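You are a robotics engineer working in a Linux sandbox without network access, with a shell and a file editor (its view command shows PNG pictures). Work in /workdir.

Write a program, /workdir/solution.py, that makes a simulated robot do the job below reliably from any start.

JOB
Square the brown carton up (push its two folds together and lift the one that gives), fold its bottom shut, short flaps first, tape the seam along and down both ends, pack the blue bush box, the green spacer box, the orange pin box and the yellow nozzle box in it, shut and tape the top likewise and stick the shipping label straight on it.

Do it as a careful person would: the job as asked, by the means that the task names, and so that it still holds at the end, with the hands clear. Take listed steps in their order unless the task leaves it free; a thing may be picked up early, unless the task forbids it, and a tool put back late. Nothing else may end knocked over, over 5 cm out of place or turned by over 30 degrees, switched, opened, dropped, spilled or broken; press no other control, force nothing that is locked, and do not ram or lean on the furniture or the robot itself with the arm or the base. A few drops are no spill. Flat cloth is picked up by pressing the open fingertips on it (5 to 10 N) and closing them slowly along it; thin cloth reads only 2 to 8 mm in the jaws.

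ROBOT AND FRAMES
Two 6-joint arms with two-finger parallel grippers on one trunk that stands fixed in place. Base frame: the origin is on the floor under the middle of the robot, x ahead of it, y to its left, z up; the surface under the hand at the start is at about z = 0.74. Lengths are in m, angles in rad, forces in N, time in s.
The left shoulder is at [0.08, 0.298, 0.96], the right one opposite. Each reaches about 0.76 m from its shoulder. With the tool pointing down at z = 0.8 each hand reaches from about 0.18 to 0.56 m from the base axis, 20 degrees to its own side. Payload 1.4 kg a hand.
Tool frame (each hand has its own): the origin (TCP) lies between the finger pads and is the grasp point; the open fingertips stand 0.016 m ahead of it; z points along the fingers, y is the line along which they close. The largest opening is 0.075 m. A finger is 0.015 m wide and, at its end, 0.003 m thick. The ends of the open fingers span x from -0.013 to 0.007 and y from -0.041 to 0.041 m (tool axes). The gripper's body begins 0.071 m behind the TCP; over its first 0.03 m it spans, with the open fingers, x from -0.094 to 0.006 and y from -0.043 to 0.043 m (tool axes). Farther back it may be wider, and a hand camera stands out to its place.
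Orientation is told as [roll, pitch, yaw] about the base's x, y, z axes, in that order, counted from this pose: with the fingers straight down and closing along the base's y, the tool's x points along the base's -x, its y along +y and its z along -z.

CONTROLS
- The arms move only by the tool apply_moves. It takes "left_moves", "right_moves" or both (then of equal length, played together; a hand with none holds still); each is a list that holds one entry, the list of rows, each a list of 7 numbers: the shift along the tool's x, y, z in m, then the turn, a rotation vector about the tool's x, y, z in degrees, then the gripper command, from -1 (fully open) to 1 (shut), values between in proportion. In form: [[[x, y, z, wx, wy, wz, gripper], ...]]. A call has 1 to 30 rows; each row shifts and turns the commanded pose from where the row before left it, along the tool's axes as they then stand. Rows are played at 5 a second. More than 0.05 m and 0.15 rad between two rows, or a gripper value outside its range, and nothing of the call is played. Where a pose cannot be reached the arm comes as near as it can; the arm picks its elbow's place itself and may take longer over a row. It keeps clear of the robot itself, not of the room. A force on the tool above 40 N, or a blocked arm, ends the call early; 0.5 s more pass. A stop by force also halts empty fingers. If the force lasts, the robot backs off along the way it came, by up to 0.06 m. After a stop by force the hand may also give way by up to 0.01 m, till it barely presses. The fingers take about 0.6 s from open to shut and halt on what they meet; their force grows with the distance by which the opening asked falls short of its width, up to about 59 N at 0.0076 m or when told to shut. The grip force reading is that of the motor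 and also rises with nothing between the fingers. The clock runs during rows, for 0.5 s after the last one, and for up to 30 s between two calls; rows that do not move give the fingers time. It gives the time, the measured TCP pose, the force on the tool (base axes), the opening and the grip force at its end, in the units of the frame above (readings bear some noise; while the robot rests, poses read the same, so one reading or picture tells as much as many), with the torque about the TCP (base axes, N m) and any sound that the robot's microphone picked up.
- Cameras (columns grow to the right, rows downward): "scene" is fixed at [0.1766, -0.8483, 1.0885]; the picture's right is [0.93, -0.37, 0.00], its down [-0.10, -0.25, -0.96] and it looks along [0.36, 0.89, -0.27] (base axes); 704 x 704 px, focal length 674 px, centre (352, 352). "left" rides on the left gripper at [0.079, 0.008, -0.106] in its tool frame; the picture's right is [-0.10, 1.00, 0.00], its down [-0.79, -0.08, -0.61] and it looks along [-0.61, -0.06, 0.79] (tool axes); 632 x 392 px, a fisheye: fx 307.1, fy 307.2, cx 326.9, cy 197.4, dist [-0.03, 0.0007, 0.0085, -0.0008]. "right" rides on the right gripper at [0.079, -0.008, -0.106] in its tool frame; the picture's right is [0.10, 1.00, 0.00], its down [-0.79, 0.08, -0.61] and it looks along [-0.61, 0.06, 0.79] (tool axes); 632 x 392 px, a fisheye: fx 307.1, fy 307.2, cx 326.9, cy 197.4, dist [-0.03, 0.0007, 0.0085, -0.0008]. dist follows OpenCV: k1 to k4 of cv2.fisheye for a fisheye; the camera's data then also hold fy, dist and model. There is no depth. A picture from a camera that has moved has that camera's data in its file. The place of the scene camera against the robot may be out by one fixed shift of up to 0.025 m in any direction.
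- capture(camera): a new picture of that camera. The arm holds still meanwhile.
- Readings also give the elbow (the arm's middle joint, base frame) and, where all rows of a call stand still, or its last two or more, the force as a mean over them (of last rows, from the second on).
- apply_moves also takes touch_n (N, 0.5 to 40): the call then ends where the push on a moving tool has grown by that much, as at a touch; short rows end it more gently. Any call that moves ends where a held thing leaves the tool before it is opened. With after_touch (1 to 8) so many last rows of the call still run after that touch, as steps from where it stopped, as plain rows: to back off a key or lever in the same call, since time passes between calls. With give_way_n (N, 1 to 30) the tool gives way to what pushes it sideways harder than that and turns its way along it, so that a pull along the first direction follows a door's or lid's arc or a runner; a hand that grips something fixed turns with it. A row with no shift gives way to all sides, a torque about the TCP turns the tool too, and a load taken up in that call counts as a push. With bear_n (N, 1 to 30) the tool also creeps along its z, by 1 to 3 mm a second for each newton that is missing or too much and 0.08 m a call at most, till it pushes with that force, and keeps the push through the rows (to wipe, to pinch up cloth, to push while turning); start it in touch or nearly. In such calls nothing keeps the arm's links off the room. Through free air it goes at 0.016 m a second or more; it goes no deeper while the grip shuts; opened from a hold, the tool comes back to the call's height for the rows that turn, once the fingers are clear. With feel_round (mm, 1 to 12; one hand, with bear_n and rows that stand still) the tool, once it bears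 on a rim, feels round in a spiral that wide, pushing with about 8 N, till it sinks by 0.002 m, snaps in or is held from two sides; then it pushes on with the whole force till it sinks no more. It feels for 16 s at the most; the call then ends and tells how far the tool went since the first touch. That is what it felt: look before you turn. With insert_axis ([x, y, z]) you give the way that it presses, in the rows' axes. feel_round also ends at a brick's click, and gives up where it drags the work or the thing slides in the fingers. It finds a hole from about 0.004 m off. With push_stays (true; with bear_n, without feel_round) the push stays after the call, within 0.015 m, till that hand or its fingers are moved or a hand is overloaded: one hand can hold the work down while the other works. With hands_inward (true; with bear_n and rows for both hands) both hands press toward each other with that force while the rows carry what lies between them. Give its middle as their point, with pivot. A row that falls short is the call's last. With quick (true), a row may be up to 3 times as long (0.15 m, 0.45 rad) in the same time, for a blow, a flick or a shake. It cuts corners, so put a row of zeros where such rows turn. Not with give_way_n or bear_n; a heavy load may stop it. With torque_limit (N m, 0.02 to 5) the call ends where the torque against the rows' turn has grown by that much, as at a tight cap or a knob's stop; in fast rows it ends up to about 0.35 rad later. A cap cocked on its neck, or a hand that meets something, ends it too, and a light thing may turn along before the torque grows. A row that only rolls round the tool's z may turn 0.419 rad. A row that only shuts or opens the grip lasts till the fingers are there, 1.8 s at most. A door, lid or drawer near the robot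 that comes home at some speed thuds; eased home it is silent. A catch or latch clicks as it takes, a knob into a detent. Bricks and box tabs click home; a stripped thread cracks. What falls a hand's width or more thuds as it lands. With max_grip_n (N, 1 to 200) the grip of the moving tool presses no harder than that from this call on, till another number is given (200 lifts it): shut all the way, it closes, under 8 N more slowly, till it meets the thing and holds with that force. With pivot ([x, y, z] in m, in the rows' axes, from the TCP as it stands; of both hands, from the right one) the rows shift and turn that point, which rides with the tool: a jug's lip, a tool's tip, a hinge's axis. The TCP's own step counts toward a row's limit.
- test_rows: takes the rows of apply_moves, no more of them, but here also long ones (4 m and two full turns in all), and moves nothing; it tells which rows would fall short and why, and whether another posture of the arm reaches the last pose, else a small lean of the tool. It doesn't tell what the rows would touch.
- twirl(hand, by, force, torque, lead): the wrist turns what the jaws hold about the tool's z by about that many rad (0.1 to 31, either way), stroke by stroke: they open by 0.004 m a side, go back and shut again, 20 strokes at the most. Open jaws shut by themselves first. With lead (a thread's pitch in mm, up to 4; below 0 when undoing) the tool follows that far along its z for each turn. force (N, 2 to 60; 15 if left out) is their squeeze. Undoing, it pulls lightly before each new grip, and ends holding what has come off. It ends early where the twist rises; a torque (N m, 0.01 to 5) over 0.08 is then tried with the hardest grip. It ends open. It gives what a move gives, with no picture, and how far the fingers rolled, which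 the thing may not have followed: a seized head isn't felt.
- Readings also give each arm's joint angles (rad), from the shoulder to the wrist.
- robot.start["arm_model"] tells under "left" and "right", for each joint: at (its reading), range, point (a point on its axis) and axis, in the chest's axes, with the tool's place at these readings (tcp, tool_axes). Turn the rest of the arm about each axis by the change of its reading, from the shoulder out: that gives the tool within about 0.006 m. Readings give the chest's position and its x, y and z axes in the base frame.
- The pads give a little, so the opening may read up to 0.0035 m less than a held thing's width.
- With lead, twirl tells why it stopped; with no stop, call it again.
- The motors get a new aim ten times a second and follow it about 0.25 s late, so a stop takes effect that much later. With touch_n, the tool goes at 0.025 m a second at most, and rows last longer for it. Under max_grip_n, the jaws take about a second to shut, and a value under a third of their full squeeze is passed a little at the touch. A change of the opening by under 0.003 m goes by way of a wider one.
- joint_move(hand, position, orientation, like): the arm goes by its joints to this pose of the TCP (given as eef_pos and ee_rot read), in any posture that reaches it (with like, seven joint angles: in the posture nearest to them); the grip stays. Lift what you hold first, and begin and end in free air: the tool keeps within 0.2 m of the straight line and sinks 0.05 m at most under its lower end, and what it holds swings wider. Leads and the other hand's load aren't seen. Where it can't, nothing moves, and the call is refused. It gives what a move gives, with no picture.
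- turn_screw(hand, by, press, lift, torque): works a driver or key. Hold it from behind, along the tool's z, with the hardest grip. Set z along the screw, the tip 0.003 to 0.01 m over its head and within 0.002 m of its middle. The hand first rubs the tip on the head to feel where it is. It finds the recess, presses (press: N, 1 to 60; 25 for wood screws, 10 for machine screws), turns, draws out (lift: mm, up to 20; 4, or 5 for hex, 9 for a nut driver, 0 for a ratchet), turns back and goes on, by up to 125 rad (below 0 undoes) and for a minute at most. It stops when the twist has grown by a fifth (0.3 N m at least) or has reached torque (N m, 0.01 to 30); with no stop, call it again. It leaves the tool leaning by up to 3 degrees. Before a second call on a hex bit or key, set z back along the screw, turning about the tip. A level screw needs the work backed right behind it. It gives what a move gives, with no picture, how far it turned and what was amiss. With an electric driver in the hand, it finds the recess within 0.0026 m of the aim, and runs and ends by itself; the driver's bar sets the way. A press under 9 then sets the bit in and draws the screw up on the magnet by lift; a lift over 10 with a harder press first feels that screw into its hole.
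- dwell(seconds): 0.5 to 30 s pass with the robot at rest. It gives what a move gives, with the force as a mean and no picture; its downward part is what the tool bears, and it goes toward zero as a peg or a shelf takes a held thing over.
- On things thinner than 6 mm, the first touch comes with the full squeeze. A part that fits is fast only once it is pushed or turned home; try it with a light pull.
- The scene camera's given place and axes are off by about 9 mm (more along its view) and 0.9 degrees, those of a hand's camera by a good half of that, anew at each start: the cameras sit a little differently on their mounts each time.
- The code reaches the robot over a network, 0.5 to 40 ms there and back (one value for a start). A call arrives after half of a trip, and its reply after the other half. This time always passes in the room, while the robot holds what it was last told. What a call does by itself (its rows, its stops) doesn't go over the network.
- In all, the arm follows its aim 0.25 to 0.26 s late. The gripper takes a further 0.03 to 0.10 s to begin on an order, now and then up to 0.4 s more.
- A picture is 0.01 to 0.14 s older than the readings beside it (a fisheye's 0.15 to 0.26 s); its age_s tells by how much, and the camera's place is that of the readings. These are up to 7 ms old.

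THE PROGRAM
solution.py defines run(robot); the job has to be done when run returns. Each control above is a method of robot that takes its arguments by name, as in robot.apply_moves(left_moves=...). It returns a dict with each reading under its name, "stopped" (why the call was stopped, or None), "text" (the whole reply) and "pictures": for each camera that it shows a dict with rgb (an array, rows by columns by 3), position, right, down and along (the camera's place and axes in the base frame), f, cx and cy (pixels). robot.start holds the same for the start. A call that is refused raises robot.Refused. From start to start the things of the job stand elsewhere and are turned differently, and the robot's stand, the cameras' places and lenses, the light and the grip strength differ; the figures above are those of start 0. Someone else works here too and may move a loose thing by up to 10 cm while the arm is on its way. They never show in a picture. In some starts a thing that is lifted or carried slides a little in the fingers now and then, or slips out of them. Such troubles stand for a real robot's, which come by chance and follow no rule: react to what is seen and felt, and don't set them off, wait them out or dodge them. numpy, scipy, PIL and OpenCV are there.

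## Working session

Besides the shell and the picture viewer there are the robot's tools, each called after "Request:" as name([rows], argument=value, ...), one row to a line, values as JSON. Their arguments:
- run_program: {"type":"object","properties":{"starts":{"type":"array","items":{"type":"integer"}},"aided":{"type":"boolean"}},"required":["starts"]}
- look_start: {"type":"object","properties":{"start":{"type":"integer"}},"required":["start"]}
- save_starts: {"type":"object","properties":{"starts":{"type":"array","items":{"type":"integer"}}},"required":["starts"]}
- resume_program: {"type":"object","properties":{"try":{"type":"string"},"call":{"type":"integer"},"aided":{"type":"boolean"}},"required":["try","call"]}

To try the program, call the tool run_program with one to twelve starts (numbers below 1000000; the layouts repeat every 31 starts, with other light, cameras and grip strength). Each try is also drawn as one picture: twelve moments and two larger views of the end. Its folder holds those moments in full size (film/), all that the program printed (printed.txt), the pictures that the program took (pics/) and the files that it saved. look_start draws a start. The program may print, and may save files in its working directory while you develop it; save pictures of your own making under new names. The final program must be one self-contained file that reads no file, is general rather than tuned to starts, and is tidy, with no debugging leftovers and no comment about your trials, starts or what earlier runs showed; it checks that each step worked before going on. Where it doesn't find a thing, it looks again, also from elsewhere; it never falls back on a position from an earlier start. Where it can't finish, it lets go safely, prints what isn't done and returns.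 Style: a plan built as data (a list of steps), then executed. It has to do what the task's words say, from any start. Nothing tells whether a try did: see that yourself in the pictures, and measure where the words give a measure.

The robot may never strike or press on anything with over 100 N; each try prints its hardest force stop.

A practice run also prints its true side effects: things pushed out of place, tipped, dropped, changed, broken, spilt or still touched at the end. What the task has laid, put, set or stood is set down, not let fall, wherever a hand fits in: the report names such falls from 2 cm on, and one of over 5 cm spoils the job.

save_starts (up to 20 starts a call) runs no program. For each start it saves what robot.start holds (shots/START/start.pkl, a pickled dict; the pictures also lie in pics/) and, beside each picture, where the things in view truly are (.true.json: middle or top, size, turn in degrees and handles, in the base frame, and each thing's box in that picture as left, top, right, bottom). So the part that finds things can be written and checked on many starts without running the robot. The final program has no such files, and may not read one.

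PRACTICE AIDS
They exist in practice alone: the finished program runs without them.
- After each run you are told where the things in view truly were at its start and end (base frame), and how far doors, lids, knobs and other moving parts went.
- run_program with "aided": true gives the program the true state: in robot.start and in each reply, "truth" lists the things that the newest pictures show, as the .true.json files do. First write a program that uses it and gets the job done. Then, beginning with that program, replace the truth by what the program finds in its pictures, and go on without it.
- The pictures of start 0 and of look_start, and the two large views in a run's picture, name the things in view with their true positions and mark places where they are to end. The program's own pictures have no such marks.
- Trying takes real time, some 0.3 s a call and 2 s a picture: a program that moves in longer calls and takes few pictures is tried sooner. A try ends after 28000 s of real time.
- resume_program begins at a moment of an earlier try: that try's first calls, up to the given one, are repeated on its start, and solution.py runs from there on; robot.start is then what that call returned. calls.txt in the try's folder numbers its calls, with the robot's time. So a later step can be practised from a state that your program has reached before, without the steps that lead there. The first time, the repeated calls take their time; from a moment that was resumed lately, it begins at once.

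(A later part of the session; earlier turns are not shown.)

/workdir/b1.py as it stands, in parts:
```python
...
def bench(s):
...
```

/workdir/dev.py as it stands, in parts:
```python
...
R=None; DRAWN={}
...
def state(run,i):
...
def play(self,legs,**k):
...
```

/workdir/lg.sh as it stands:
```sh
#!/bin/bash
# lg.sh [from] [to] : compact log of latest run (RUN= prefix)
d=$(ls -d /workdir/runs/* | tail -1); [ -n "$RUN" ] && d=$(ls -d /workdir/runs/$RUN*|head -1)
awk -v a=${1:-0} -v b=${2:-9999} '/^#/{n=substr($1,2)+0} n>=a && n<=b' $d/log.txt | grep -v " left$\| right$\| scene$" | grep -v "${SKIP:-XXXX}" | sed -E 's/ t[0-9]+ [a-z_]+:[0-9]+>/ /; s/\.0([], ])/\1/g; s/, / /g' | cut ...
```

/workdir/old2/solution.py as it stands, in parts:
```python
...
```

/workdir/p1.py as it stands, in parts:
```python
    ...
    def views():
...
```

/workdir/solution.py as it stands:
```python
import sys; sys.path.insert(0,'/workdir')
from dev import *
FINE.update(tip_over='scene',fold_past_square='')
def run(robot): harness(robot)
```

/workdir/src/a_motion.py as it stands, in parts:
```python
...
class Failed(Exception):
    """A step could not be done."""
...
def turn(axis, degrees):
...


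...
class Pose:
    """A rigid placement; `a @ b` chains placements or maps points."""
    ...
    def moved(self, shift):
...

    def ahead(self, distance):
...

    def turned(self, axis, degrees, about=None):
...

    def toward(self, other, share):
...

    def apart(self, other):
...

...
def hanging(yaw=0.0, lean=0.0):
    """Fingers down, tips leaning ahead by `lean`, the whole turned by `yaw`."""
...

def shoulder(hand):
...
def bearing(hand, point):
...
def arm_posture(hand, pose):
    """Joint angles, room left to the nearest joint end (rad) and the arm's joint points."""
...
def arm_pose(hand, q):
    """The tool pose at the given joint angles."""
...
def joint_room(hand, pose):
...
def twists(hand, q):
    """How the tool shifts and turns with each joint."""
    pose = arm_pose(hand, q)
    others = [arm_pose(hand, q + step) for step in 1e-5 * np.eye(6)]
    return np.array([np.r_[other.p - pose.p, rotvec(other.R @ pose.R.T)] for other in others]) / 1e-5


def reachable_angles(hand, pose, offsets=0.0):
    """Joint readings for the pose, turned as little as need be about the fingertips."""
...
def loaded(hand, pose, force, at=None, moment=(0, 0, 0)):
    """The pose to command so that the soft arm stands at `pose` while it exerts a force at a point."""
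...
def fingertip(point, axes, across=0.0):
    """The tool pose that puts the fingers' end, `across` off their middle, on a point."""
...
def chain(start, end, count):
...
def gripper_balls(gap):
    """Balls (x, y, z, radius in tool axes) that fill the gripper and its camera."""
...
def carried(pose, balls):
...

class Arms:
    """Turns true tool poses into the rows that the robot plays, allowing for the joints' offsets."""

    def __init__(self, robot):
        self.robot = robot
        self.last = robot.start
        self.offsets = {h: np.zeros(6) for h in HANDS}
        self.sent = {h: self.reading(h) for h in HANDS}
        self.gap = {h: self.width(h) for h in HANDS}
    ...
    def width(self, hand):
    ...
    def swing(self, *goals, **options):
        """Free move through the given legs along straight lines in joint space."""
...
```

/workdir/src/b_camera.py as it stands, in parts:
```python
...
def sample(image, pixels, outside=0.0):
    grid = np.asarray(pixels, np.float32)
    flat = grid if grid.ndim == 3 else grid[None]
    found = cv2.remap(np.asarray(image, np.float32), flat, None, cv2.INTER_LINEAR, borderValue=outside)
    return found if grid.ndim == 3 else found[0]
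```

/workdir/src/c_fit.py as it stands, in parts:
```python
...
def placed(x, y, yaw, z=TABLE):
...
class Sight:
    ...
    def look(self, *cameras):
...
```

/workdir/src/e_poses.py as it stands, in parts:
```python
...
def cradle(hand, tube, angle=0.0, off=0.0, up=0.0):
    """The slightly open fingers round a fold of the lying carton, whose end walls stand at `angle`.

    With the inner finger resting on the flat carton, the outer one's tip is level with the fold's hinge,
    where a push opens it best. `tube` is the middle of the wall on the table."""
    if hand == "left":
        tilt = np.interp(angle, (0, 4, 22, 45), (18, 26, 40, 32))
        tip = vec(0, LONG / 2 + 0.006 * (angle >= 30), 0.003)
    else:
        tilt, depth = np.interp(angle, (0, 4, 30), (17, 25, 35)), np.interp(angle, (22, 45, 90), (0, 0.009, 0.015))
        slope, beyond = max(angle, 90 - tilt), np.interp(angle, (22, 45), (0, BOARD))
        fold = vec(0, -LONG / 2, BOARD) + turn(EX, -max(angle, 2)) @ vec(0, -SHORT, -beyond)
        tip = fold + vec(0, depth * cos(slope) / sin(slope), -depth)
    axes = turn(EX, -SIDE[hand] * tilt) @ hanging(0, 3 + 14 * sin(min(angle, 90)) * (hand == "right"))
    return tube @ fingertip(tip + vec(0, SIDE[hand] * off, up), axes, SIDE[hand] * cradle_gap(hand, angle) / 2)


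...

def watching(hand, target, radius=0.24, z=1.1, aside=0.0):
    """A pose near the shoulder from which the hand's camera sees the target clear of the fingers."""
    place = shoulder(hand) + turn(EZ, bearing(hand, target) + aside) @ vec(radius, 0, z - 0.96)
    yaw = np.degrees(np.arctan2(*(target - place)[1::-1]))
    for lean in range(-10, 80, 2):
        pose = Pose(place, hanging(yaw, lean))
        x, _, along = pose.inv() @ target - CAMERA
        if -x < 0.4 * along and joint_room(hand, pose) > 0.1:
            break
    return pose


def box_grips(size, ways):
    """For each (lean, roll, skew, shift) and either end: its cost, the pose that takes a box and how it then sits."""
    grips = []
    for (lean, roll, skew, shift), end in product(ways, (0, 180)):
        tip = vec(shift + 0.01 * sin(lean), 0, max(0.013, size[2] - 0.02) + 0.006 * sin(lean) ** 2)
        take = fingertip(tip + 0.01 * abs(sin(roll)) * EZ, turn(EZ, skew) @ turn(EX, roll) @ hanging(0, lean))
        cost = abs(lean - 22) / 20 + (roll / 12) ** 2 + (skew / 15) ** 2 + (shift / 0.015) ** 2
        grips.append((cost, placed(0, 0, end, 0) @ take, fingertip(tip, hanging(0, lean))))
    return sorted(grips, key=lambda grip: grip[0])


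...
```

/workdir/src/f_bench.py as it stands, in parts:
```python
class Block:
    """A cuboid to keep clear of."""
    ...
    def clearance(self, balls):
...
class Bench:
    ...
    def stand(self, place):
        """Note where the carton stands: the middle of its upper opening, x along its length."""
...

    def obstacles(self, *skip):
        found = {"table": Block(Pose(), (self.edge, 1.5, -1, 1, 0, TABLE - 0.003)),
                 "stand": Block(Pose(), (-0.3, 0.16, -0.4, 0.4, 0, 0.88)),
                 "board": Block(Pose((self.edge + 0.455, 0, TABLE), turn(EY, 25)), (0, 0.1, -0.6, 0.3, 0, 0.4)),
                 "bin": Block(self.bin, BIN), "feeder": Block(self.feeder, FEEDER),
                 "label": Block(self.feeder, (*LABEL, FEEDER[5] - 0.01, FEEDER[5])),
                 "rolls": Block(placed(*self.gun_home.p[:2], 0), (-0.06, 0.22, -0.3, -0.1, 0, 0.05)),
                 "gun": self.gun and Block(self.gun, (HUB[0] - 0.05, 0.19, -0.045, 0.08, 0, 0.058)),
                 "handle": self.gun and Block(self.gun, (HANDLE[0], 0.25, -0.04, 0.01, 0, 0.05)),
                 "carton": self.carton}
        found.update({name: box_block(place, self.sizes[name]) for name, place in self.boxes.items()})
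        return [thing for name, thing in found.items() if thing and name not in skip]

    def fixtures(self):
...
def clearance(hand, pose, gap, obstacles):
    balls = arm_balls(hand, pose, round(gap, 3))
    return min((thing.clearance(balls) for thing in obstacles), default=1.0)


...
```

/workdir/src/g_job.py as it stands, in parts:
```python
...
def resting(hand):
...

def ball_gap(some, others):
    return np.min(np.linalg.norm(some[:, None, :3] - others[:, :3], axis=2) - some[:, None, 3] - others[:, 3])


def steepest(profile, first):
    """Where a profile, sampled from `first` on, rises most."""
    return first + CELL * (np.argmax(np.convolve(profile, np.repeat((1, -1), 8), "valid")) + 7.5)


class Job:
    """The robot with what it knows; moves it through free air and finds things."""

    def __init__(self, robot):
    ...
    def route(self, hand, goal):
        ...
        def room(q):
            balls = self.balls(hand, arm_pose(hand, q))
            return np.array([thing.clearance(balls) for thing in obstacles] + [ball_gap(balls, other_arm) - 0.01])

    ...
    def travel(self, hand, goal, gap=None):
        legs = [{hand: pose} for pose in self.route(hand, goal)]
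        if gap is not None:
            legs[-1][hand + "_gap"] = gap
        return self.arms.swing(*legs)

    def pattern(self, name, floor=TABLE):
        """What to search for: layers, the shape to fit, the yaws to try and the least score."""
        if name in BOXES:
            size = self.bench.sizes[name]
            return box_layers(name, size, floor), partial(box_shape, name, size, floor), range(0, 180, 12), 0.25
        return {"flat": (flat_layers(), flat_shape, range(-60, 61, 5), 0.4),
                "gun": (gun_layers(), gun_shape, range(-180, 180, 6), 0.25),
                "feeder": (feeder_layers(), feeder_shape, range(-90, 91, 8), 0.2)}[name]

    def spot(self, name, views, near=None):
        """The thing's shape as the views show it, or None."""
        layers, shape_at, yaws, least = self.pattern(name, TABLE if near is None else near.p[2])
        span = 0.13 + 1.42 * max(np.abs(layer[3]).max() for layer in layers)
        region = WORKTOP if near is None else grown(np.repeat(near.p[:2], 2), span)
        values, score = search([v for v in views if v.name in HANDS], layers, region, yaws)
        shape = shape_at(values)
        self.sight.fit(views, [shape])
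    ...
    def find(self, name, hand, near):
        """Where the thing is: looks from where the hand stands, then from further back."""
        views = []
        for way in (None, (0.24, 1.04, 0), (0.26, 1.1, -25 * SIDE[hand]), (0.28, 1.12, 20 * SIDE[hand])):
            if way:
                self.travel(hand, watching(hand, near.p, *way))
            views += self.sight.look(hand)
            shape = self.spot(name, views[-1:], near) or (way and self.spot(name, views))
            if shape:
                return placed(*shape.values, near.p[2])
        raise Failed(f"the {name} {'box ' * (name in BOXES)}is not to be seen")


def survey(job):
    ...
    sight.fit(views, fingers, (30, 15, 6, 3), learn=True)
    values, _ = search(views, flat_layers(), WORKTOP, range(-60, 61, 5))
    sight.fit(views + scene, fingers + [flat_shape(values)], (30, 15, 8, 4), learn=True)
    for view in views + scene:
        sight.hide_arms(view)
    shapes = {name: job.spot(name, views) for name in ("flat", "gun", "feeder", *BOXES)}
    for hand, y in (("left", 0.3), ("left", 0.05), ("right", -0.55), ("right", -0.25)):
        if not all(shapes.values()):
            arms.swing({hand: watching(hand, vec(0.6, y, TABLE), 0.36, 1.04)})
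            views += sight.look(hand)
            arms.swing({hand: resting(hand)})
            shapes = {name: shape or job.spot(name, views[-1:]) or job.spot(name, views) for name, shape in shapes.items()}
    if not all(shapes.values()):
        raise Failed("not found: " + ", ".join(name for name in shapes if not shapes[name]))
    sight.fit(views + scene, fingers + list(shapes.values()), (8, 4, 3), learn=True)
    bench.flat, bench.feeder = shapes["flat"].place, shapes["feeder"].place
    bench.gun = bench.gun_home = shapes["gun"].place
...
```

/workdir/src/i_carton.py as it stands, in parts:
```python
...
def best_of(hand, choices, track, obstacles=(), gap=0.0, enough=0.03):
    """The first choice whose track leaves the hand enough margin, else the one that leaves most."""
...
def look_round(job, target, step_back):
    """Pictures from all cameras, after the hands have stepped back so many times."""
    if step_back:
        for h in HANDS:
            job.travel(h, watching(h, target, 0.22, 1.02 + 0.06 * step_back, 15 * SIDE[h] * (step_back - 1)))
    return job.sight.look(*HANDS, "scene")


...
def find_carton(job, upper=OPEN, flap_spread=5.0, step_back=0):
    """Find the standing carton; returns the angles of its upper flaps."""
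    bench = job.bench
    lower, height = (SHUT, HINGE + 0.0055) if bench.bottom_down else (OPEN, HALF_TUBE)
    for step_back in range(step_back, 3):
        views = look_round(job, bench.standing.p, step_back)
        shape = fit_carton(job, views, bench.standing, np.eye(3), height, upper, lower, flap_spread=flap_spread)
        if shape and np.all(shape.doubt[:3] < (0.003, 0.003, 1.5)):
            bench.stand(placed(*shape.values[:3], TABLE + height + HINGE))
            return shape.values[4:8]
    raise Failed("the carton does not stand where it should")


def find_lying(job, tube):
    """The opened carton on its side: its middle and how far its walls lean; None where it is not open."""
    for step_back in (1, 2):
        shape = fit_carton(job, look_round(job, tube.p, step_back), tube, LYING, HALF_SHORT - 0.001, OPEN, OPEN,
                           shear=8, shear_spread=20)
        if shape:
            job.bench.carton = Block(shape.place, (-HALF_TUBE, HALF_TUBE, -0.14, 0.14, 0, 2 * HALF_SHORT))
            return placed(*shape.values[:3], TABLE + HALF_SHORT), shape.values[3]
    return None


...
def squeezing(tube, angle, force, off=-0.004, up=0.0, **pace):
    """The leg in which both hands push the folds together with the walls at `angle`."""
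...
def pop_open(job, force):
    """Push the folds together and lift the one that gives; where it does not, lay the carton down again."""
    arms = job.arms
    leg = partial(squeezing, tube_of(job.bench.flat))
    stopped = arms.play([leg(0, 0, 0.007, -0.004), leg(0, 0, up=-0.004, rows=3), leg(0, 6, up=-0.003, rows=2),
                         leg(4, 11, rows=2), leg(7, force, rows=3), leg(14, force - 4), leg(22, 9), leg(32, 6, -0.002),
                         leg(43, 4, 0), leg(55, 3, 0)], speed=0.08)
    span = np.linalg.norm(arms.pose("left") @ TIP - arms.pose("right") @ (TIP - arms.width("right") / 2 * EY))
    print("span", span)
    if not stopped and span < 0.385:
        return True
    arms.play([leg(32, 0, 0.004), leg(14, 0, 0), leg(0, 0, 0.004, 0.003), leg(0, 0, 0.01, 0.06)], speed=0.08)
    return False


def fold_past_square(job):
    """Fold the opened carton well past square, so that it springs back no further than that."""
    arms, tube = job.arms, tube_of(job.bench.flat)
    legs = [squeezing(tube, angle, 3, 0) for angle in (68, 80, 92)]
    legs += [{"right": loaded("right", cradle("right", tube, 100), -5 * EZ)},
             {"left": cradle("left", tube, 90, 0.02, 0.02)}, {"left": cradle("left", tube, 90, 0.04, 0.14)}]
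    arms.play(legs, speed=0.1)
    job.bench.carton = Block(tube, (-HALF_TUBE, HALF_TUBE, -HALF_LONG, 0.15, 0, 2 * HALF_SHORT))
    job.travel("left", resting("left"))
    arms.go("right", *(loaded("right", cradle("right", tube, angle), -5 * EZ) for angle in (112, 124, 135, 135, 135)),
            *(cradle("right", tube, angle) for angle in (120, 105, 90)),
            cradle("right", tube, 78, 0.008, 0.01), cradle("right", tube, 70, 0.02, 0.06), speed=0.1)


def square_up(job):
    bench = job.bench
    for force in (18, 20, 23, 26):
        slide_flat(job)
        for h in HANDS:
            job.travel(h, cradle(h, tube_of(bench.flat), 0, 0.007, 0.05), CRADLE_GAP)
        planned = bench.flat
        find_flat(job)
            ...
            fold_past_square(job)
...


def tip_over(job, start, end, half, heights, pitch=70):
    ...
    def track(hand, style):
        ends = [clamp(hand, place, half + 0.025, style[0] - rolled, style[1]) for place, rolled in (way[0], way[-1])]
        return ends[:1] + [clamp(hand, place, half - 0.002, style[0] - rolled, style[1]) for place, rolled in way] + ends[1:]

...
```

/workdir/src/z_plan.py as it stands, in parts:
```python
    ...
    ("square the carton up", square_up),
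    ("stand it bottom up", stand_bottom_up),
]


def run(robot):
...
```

View /workdir/runs/050_start1/film.png

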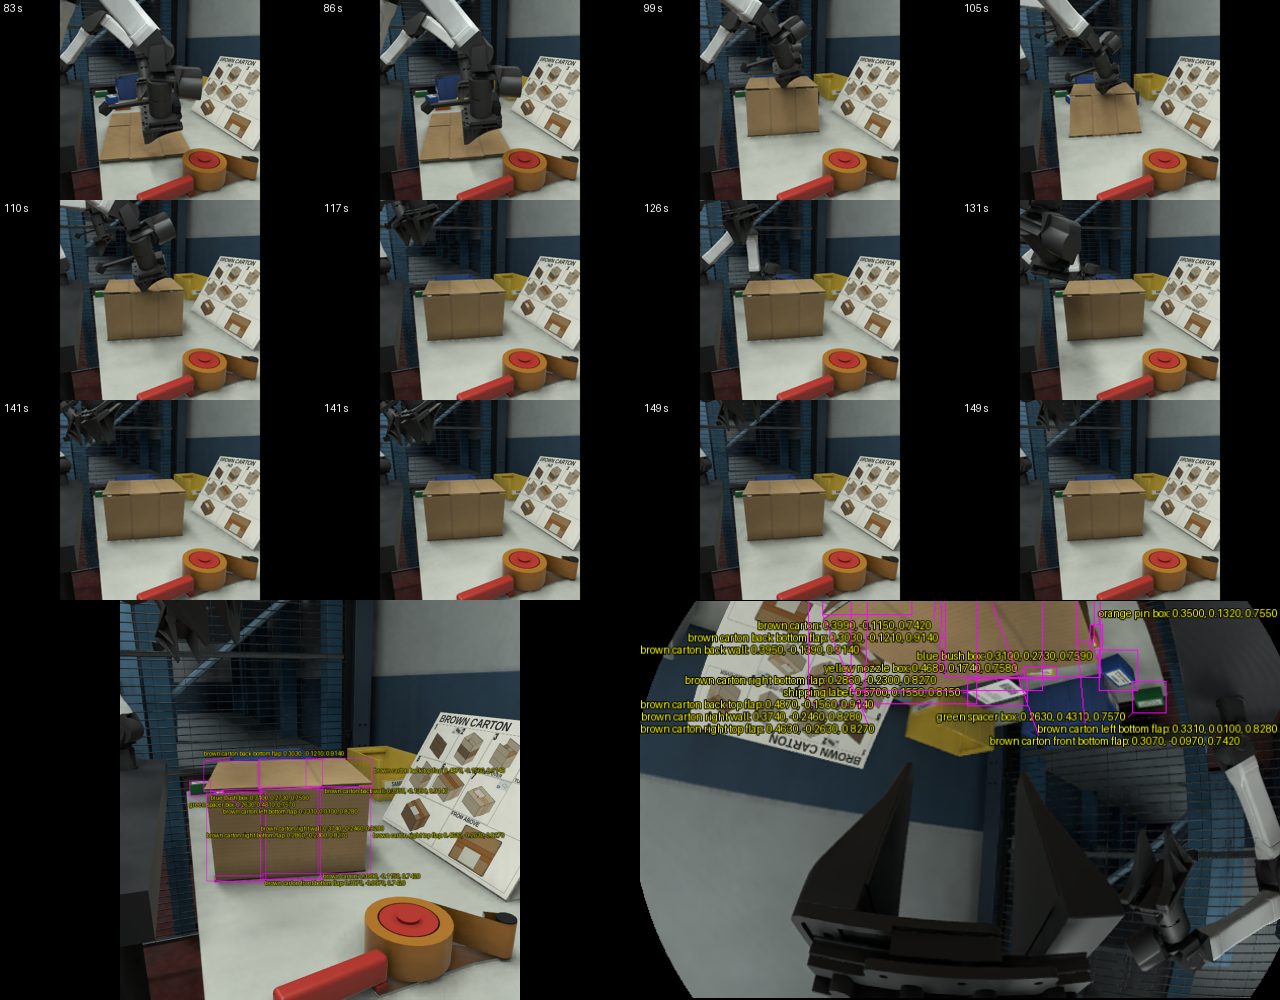

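```bash
cd /workdir; cat > ed.py <<'EOF'
def sub(f,a,b,n=1):
    import glob
    p=glob.glob('/workdir/src/'+f+'*')[0] if len(f)==1 else f; s=open(p).read()
    assert s.count(a)>=1,('missing',a[:60]); assert n!=1 or s.count(a)==1,('several',a[:60])
    open(p,'w').write(s.replace(a,b))
def cut(f,a,b,new):
    import glob
    p=glob.glob('/workdir/src/'+f+'*')[0] if len(f)==1 else f; s=open(p).read()
    i=s.index(a); j=s.index(b,i+1) if b else len(s)
    open(p,'w').write(s[:i]+new+s[j:])
EOF
python3 - <<'EOF'
from ed import *
cut('e','def watching(','def box_grips(','''def watching(hand, target, place):
    """The pose at `place` from which the hand's camera sees the target clear of the fingers, and how poorly."""
    yaw = np.degrees(np.arctan2(*(target - place)[1::-1]))
    for lean in range(-10, 80, 4):
        pose = Pose(place, hanging(yaw, lean))
        x, _, along = pose.inv() @ target - CAMERA
        if -x < 0.42 * along and joint_room(hand, pose) > 0.1:
            return pose, abs(0.38 + x / along)
    return pose, np.inf


''')
cut('g','def ball_gap(','def steepest(','')
sub('a','''class Arms:''','''def ball_gap(some, others):
    return np.min(np.linalg.norm(some[:, None, :3] - others[:, :3], axis=2) - some[:, None, 3] - others[:, 3])


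def body_gap(hand, pose, balls):
    """How far balls that ride with the tool keep from the trunk and their own upper arm."""
    root, elbow, *_ = arm_posture(hand, pose)[2]
    body = [chain((*root, 0.06), (*elbow, 0.05), 6), chain((0.02, -0.3, 0.96, 0.09), (0.02, 0.3, 0.96, 0.09), 10)]
    return ball_gap(carried(pose, balls), np.vstack(body))


class Arms:''')
sub('f','''return min((thing.clearance(balls) for thing in obstacles), default=1.0)''','''return min([thing.clearance(balls) for thing in obstacles] + [body_gap(hand, pose, gripper_balls(0.0))])''')
sub('g','''            balls = self.balls(hand, arm_pose(hand, q))
            return np.array([thing.clearance(balls) for thing in obstacles] + [ball_gap(balls, other_arm) - 0.01])''','''            pose = arm_pose(hand, q)
            balls = self.balls(hand, pose)
            own = min(body_gap(hand, pose, part) for part in (gripper_balls(0.0), self.loads[hand]) if part is not None)
            return np.array([thing.clearance(balls) for thing in obstacles] + [ball_gap(balls, other_arm) - 0.01, own])''')
sub('g','''        return self.arms.swing(*legs)
''','''        return self.arms.swing(*legs)

    def go_and_see(self, hand, target, distance, elsewhere=False):
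        """Bring the hand to where its camera has a good view of the target."""
        now, other = self.arms.aim(hand).p, HANDS[hand == "left"]
        obstacles, other_arm = self.bench.obstacles(), self.balls(other, self.arms.aim(other))
        choices = []
        for radius, aside, z in product((0.2, 0.28, 0.36, 0.44), (0, 20, -20, 40, -40, 60, -60), (-0.04, 0.03, 0.1)):
            place = shoulder(hand) + turn(EZ, bearing(hand, target) + aside) @ vec(radius, 0, z)
            pose, poor = watching(hand, target, place)
            poor += 3 * abs(np.linalg.norm(pose @ CAMERA - target) - distance) + 2 * max(0, 0.05 - SIDE[hand] * place[1])
            choices.append((poor - z + elsewhere * (np.linalg.norm(place - now) < 0.11), pose))
        for _, pose in sorted(choices, key=lambda choice: choice[0]):
            balls = self.balls(hand, pose)
            if min(thing.clearance(balls) for thing in obstacles) > 0.03 and ball_gap(balls, other_arm) > 0.05:
                return self.travel(hand, pose)
        return None
''')
cut('g','        for way in (None, (0.24','            if shape:','''        for distance in (None, 0.28, 0.34, 0.4):
            if distance:
                self.go_and_see(hand, near.p, distance, elsewhere=True)
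            views += self.sight.look(hand)
            shape = self.spot(name, views[-1:], near) or (distance and self.spot(name, views))
''')
sub('g','arms.swing({hand: watching(hand, vec(0.6, y, TABLE), 0.36, 1.04)})','arms.swing({hand: watching(hand, vec(0.6, y, TABLE), vec(0.4, y, 1.02))[0]})')
sub('i','job.travel(h, watching(h, target, 0.22, 1.02 + 0.06 * step_back, 15 * SIDE[h] * (step_back - 1)))','job.go_and_see(h, target, 0.36, elsewhere=step_back > 1)')
sub('i','look_round(job, tube.p, step_back)','look_round(job, tube.p + HALF_SHORT * EZ, step_back)')
sub('i','look_round(job, bench.standing.p, step_back)','look_round(job, bench.standing.p - 0.02 * EZ, step_back)')
sub('e','(17, 25, 35)), np.interp(angle, (22, 45, 90), (0, 0.009, 0.015))','(17, 25, 38)), np.interp(angle, (22, 60, 90), (0, 0.004, 0.012))')
cut('i','    legs = [squeezing(tube, angle, 3, 0) for','def square_up','''    legs = [squeezing(tube, angle, 2, 0.002) for angle in (68, 80, 88)]
    arms.play(legs + [{"left": cradle("left", tube, 90, off, up)} for off, up in ((0.02, 0.015), (0.05, 0.14))], speed=0.1)
    job.bench.carton = Block(tube, (-HALF_TUBE, HALF_TUBE, -HALF_LONG, HALF_LONG, 0, 2 * HALF_SHORT))
    job.travel("left", resting("left"))
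    over = [{"right": loaded("right", cradle("right", tube, angle), -3 * EZ)} for angle in (100, 112, 124, 132)]
    back = [{"right": cradle("right", tube, *way)} for way in ((120,), (105,), (90,), (78, 0.008, 0.01), (70, 0.02, 0.06))]
    arms.play(over + [{**over[-1], "rows": 20}] + back, speed=0.1)


''')
sub('i','''            job.bench.carton = Block(shape.place, (-HALF_TUBE, HALF_TUBE, -0.14, 0.14, 0, 2 * HALF_SHORT))''','''            half = HALF_LONG + HALF_SHORT * abs(sin(shape.values[3]))
            job.bench.carton = Block(shape.place, (-HALF_TUBE, HALF_TUBE, -half, half, 0, 2 * HALF_SHORT))''')
sub('i','half + 0.025, style','half + 0.03, style')
EOF
sed -i "s/,fold_past_square=''//" solution.py
```

```text
(no output)
```

Request:
resume_program(try="046_start1", call=55, aided=true)

```text
start 1: the program ran to its end; ended at 173 s after 52 calls; force stops 0; side effects: none; picture: runs/051_start1/film.png
truly, at the start (base frame, m): brown carton middle [0.4, -0.095, 0.742], turned -90.0 degrees; blue bush box middle [0.31, 0.274, 0.759], turned 6.0 degrees; brown carton inside top [0.355, -0.095, 0.828], turned -90.0 degrees; green spacer box middle [0.295, 0.195, 0.757], turned -87.0 degrees; orange pin box middle [0.35, 0.132, 0.755], turned 84.0 degrees; yellow nozzle box middle [0.468, 0.174, 0.758], turned -122.0 degrees; shipping label middle [0.57, 0.155, 0.815], turned -90.0 degrees; brown carton left bottom flap middle [0.31, -0.06, 0.749], turned to 0.0 degrees (shut 90.0, open 0.0); brown carton front bottom flap middle [0.306, -0.095, 0.742], turned to 0.0 degrees (shut 90.0, open 0.0); brown carton left wall middle [0.4, -0.06, 0.749], turned to 2.0 degrees (shut 90.0, open 0.0); brown carton back bottom flap middle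 [0.306, -0.265, 0.752], turned to 0.0 degrees (shut 90.0, open 0.0); brown carton back wall middle [0.4, -0.265, 0.752], turned to 178.0 degrees (shut 90.0, open 0.0); brown carton left top flap middle [0.49, -0.06, 0.749], turned to 0.0 degrees (shut 90.0, open 0.0); brown carton front top flap middle [0.494, -0.095, 0.742], turned to 0.0 degrees (shut 90.0, open 0.0); brown carton right bottom flap middle [0.31, -0.3, 0.745], turned to -0.0 degrees (shut 90.0, open 0.0); notes bin middle [0.47, 0.365, 0.802], turned -90.0 degrees
truly, at the end (base frame, m): brown carton middle [0.317, -0.096, 0.876], turned -101.0 degrees; blue bush box middle [0.31, 0.273, 0.759], turned 12.0 degrees; green spacer box middle [0.263, 0.431, 0.757], turned -90.0 degrees; orange pin box middle [0.35, 0.132, 0.755], turned 84.0 degrees; yellow nozzle box middle [0.468, 0.174, 0.758], turned -122.0 degrees; shipping label middle [0.57, 0.155, 0.815], turned -90.0 degrees; brown carton front bottom flap middle [0.318, -0.096, 0.97], turned to 0.3 degrees (shut 90.0, open 0.0); brown carton left bottom flap middle [0.427, 0.006, 0.966], turned to -0.0 degrees (shut 90.0, open 0.0); brown carton right bottom flap middle [0.378, -0.233, 0.966], turned to 0.1 degrees (shut 90.0, open 0.0); brown carton left wall middle [0.427, 0.006, 0.876], turned to 89.6 degrees (shut 90.0, open 0.0); brown carton right wall middle [0.378, -0.233, 0.876], turned to 89.6 degrees (shut 90.0, open 0.0); brown carton back bottom flap middle [0.488, -0.131, 0.97], turned to 0.0 degrees (shut 90.0, open 0.0); brown carton front top flap middle [0.318, -0.096, 0.783], turned to 0.3 degrees (shut 90.0, open 0.0); brown carton left top flap middle [0.427, 0.006, 0.787], turned to 0.0 degrees (shut 90.0, open 0.0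); brown carton back wall middle [0.488, -0.131, 0.876], turned to 90.4 degrees (shut 90.0, open 0.0); brown carton right top flap middle [0.378, -0.233, 0.787], turned to -0.0 degrees (shut 90.0, open 0.0)
truly, parts that move: brown carton left bottom flap turns from 90 (shut) to 0 (open) degrees: 0 at the start, 0 to 0 on the way, -0 at the end; brown carton front bottom flap turns from 90 (shut) to 0 (open) degrees: 0 at the start, 0 to 0.3 on the way, 0.3 at the end; brown carton left wall turns from 90 (shut) to 0 (open) degrees: 2 at the start, 2 to 127.9 on the way, 89.6 at the end; brown carton back bottom flap turns from 90 (shut) to 0 (open) degrees: 0 at the start, 0 to 0 on the way, 0 at the end; brown carton back wall turns from 90 (shut) to 0 (open) degrees: 178 at the start, 52.1 to 178 on the way, 90.4 at the end; brown carton left top flap turns from 90 (shut) to 0 (open) degrees: 0 at the start, 0 to 0 on the way, 0 at the end; brown carton front top flap turns from 90 (shut) to 0 (open) degrees: 0 at the start, 0 to 0.3 on the way, 0.3 at the end; brown carton right bottom flap turns from 90 (shut) to 0 (open) degrees: -0 at the start, -0 to 0.1 on the way, 0.1 at the end
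from 046_start1/state_02_55_84.3.pk 0.0008
span 0.36752131296704754
ok 2 square_up #71 t118 c[392 -106 742] t0 in[349 -98 828] y-100.0 rw=85
tip [np.float64(0.018), np.float64(0.018)]
ok 3 stand_bottom_up #107 t173 c[317 -96 876] t90 rw=90
```

```bash
cd /workdir; SKIP=travel ./lg.sh 61 125 | head -24
```

```text
#61 pop_open:111 |l [420 44 765] F[4 4 4] w1.3 |r [354 -299 895] F[2 -5 0] w31.8 c[401 -79 742] t0 in[357 -71 828] y-101 rw=50
#62 fold_past_square:126 |l [431 94 898] F[0 0 -2] w1.4 |r [374 -196 934] F[-2 -2 9] w31.2 c[401 -78 742] t0 in[357 -70 828] y-100 rw=89
#64 fold_past_square:131 |r [388 -118 904] F[0 0 0] w31.7 c[392 -106 742] t0 in[349 -98 828] y-100 rw=128
#65 fold_past_square:131 |r [356 -275 975] F[-2 2 -1] w31.7 c[392 -106 742] t0 in[349 -98 828] y-100 rw=85
   fit card [392 -116] [-10 6 -1 -0 0 0 -1 -0 -3 1] a0.92 n500
#71 t118 run:4 c[392 -106 742] t0 in[349 -98 828] y-100 rw=85
== 3 stand it bottom up
#76 tip_over:172 |l [404 23 857] F[-1 7 2] w50.2 |r [370 -251 848] F[-2 -7 2] w49.8 c[395 -115 742] t0 in[351 -107 828] y-100 rw=89
#78 tip_over:172 |l [403 22 857] F[1 11 2] w50.2 |r [370 -250 848] F[-2 -9 1] w49.8 c[396 -115 742] t0 in[352 -107 828] y-100 rw=89
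#80 tip_over:172 |l [403 21 874] F[3 10 -2] w50.2 |r [370 -251 868] F[0 -11 -3] w49.8 c[395 -116 759] t1 rw=89
#82 tip_over:172 |l [408 21 904] F[3 8 -4] w50.2 |r [374 -252 898] F[0 -8 -2] w49.8 c[371 -111 791] t16 rw=87
#84 tip_over:172 |l [418 21 929] F[2 10 -2] w50.2 |r [377 -250 926] F[-1 -9 -2] w49.8 c[351 -106 827] t30 in[356 -102 924] y-100 rw=87
#86 tip_over:172 |l [426 20 936] F[2 9 0] w50.2 |r [381 -250 932] F[-4 -9 0] w49.8 c[334 -103 849] t45 in[364 -104 942] y-101 rw=88
#88 tip_over:172 |l [435 19 938] F[-2 9 0] w50.2 |r [386 -250 932] F[-3 -9 -1] w49.8 c[323 -100 871] t59 rw=89
#90 tip_over:172 |l [443 19 928] F[2 10 0] w50.2 |r [390 -250 920] F[-3 -7 0] w49.8 c[316 -97 886] t74 in[387 -108 953] y-101 rw=89
#92 tip_over:172 |l [452 18 909] F[4 10 0] w50.2 |r [394 -251 899] F[-4 -9 0] w49.8 c[317 -96 893] t88 rw=90
#94 tip_over:172 |l [452 17 891] F[2 10 2] w50.4 |r [393 -250 878] F[-6 -10 4] w49.8 c[317 -95 876] t90 rw=90
#96 tip_over:172 |l [452 18 891] F[-2 7 4] w50.4 |r [394 -251 877] F[-2 -5 2] w49.8 c[318 -95 876] t90 rw=90
#98 tip_over:172 |l [460 45 889] F[-6 -1 1] w50.2 |r [388 -279 880] F[-3 2 1] w49.8 c[317 -96 876] t90 rw=90
   fit card [402 -112] [-101 -0 -0 1 -1 -0 -1 -0 -4 1] a0.90 n483
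#107 t173 run:4 c[317 -96 876] t90 rw=90
```

```bash
cd /workdir; cat > src/j_flaps.py <<'EOF'


def pinch(carton, along, lean, angle=0.0, side=1):
    """The fingers on the top edge of a long flap (side 1: the left one) that is folded in by `angle`."""
    pose = Pose((along, side * (HALF_SHORT - BOARD / 2), 0.078), hanging(0, lean))
    return carton @ pose.turned(EX, side * angle, (0, side * SHORT / 2, BOARD))


def on_flap(carton, hand, angle, along, axes, radius=0.058, across=0.0):
    """A fingertip on the outside of that hand's long flap, folded in by `angle`."""
    y, z = SHORT / 2 - radius * sin(angle) + 0.006 * cos(angle), BOARD + radius * cos(angle) + 0.004 * sin(angle)
    return carton @ fingertip(vec(along, SIDE[hand] * y, z), axes, across)


def straddle(carton, angle=92.0):
    """The open left hand astride the seam's near end, its left finger on the flap at `angle`."""
    return on_flap(carton, "left", angle, -0.1, hanging(0, 55), 0.047, OPENING / 2)


def take_flap(job, along, lean, side=1):
    """Pinch a long flap with the left hand."""
    arms, bench = job.arms, job.bench
    for _ in range(4):
        planned = bench.standing
        job.travel("left", pinch(planned, along, lean, 0, side).moved(0.05 * EZ), 0.045)
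        angle = find_carton(job)[2 + side]
        if planned.apart(bench.standing)[0] < 0.02:
            pose = pinch(bench.standing, along, lean, angle, side)
            arms.play([{"left": pose.moved(0.04 * EZ)}, {"left": pose}, {"left_gap": 0.0, "rows": 4}], speed=0.1)
            if 0.001 < arms.width("left") < 0.007:
                return
            arms.play([{"left_gap": 0.045, "rows": 3}, {"left": pose.moved(0.05 * EZ)}])
    raise Failed("the carton's flap cannot be pinched")


def steer(job):
    """Lead the open carton by a flap to where it is worked on."""
    arms, bench = job.arms, job.bench
    for _ in range(5):
        start = bench.standing
        goal = placed(*bench.work.p[:2], bench.work.yaw, start.p[2])
        if np.all(np.less(start.apart(goal), (0.015, 0.09))):
            return

        def track(grip):
            return [pinch(bench.standing.toward(goal, share), *grip[:2], 0, grip[2]) for share in np.linspace(0, 1, 7)]

        grips = [(along, lean, side) for side in (1, -1) for along in (-0.04, -0.075) for lean in (25, 40, 55, 10)]
        grip = best_of("left", grips, lambda g: [pose.moved(0.02 * EZ) for pose in track(g)], bench.fixtures(), enough=0.015)
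        job.travel("right", resting("right"))
        take_flap(job, *grip)
        way = track(grip)
        arms.play([{"left": pose} for pose in way] + [{"left_gap": 0.045, "rows": 3}, {"left": way[-1].moved(0.05 * EZ)}],
                  speed=0.1, spin=30)
        bench.stand(goal)
        find_carton(job)
    raise Failed("the carton cannot be brought to its place")


def fold_short_flaps(job):
    """Crease the near short flap so that it stays low, and hold the far one down."""
    arms, carton = job.arms, job.bench.standing

    def tip(along, z, lean):
        return carton @ fingertip(vec(along, -0.025, z), hanging(0, lean))

    job.travel("right", tip(-0.15, 0.11, 15), 0.0)
    down = [tip(*way) for way in ((-0.145, 0.06, 8), (-0.105, 0.055, 5), (-0.08, 0.03, 5), (-0.08, -0.02, 3), (-0.09, -0.045, 0))]
    crease = loaded("right", tip(-0.108, -0.05, -3), -3 * carton.R[:, 0])
    over = [tip(*way) for way in ((-0.09, -0.045, 0), (-0.07, -0.02, 3), (-0.075, 0.06, 10), (-0.03, 0.11, 30), (0.14, 0.11, 40),
                                  (0.14, 0.07, 30), (0.1, 0.065, 25), (0.07, 0.035, 20), (0.06, -0.004, 20))]
    arms.play([{"right": pose} for pose in down + [crease]] + [{"right": crease, "rows": 12}]
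              + [{"right": pose} for pose in over], speed=0.12)
    arms.play([{"left": pinch(carton, -0.075, 55, angle)} for angle in (12, 24, 35)] + [{"right": tip(0.06, 0.115, 30)}], speed=0.1)


def fold_long_flaps(job):
    """Fold the right flap and then the left one; the left hand stays and holds both down."""
    arms, carton = job.arms, job.bench.standing
    push = partial(on_flap, carton, "right", along=0.03, axes=turn(EX, 40) @ hanging(0, 20))
    arms.go("right", push(-30).moved(0.06 * EZ), *(push(angle) for angle in (-20, 0, 20, 45, 70, 90)),
            loaded("right", push(92), -8 * EZ), speed=0.12)
    let_go = pinch(carton, -0.075, 55, 38)
    arms.play([{"left": pinch(carton, -0.075, 55, 55)}, {"left": let_go}, {"left_gap": 0.03, "rows": 2},
               {"left": let_go.ahead(-0.02).moved(0.03 * EZ)}, {"left": straddle(carton, -10).moved(0.06 * EZ)},
               {"left_gap": OPENING, "rows": 2}] + [{"left": straddle(carton, angle)} for angle in (-5, 20, 45, 70, 90)]
              + [{"left": loaded("left", straddle(carton), -12 * EZ)}], speed=0.1)
    arms.go("right", push(90), push(90).moved(carton.R @ vec(0, -0.04, 0.06)))


def fold_flaps(job):
    steer(job)
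    job.travel("right", resting("right"))
    take_flap(job, -0.075, 55)
    fold_short_flaps(job)
    fold_long_flaps(job)
EOF
python3 - <<'EOF'
from ed import *
sub('z','''stand_bottom_up),
''','''stand_bottom_up),
    ("bring it to the working place", steer),
    ("fold the bottom shut", fold_flaps),
''')
sub('i','''    print("span", span)\n''','')
EOF
cat > sim.py <<'EOF'
import dev
from dev import *
VERB=[1]
def dry(job):
    """no robot: play legs perfectly, report reach and clearance"""
    A=job.arms; A.offsets={h:np.zeros(6) for h in HANDS}; A.reading=lambda h:A.sent[h]; A.wd={}
    A.width=lambda h:max(A.gap[h],A.wd.get(h,.0033)); A.force=lambda h:np.zeros(3)
    def play(legs,**k):
        who=[f for f in traceback.extract_stack() if '/src' in f.filename and 'a_motion' not in f.filename and 'g_job' not in f.filename][-1]
        names=list(job.bench.named()); worst={}
        for i,leg in enumerate(legs):
            a=dict(A.sent)
            for s in (.5,1):
                for h in HANDS:
                    A.gap[h]=leg.get(h+'_gap',A.gap[h])
                    if h in leg:
                        w=a[h].toward(leg[h],s); A.sent[h]=arm_pose(h,reachable_angles(h,w)); d=w.apart(A.sent[h])
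                        if d[1]>.05 or d[0]>.005: worst[h[0]+'.reach']=min(worst.get(h[0]+'.reach',(9,)),(-round(np.degrees(d[1])),i,round(1000*np.linalg.norm(w@TIP-A.sent[h]@TIP))))
                B={h:job.balls(h,A.sent[h]) for h in HANDS}; c={'arms':ball_gap(*B.values())}
                for h in HANDS:
                    if h in leg:
                        c.update({h[0]+'.'+n:t.clearance(B[h]) for n,t in job.bench.named().items() if t and (n!='carton' or k.get('speed')==.3)}); c[h[0]+'.body']=body_gap(h,A.sent[h],gripper_balls(0.))
                for n,v in c.items():
                    if v<.008: worst[n]=min(worst.get(n,(99,)),(round(1000*v),i))
        if worst: print('  ',who.name,who.lineno,' '.join('%s%s'%(n,list(v)) for n,v in worst.items()))
    A.play=play
    dev.find_carton=lambda *a,**k:np.zeros(4); dev.find_flat=lambda j:None; job.find=lambda n,h,near:near
    return job
EOF
python3 - <<'EOF'
from ed import *
sub('f','''    def obstacles(self, *skip):
        found =''','''    def named(self):
        found =''')
sub('f','''        return [thing for name, thing in found.items() if thing and name not in skip]''','''        return found

    def obstacles(self, *skip):
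        return [thing for name, thing in self.named().items() if thing and name not in skip]''')
EOF
cat > s1.py <<'EOF'
from sim import *
for w in ((.39,-.12),(.42,-.1),(.47,-.05)):
  for z in (.923,.84):
    print(w,z); job=dry(state('051',4)[0]); B=job.bench; B.work=placed(*w,-28); B.edge=w[0]-.12
    B.stand(placed(w[0]+.01,w[1],-101 if z>.9 else -15,z)); fold_flaps(job)
EOF
python3 s1.py
```

```text
(0.39, -0.12) 0.923
   fold_short_flaps 67 arms[-15, 19]
   fold_short_flaps 72 arms[-28, 0]
   fold_short_flaps 74 arms[-16, 3]
   fold_long_flaps 84 arms[-2, 0]
(0.39, -0.12) 0.84
   fold_short_flaps 67 arms[-23, 17]
   fold_short_flaps 72 arms[-32, 0]
   fold_short_flaps 74 arms[-16, 3]
   fold_long_flaps 84 arms[-1, 0] l.stand[-33, 11]
(0.42, -0.1) 0.923
   fold_short_flaps 67 arms[-11, 18]
   fold_short_flaps 72 arms[-23, 0]
   fold_short_flaps 74 arms[-16, 3]
   fold_long_flaps 84 arms[-1, 0]
(0.42, -0.1) 0.84
   fold_short_flaps 67 arms[-20, 17]
   fold_short_flaps 72 arms[-27, 0]
   fold_short_flaps 74 arms[-16, 3]
   fold_long_flaps 84 arms[0, 0] l.stand[-6, 11]
(0.47, -0.05) 0.923
   fold_short_flaps 67 arms[8, 17]
   fold_short_flaps 72 arms[-10, 0] r.reach[-7, 12, 0]
   fold_short_flaps 74 arms[-16, 3] r.reach[-5, 3, 0]
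   fold_long_flaps 84 arms[1, 0]
(0.47, -0.05) 0.84
   fold_short_flaps 67 arms[-14, 17]
   fold_short_flaps 72 arms[-20, 0]
   fold_short_flaps 74 arms[-16, 3]
   fold_long_flaps 84 arms[1, 0]
```

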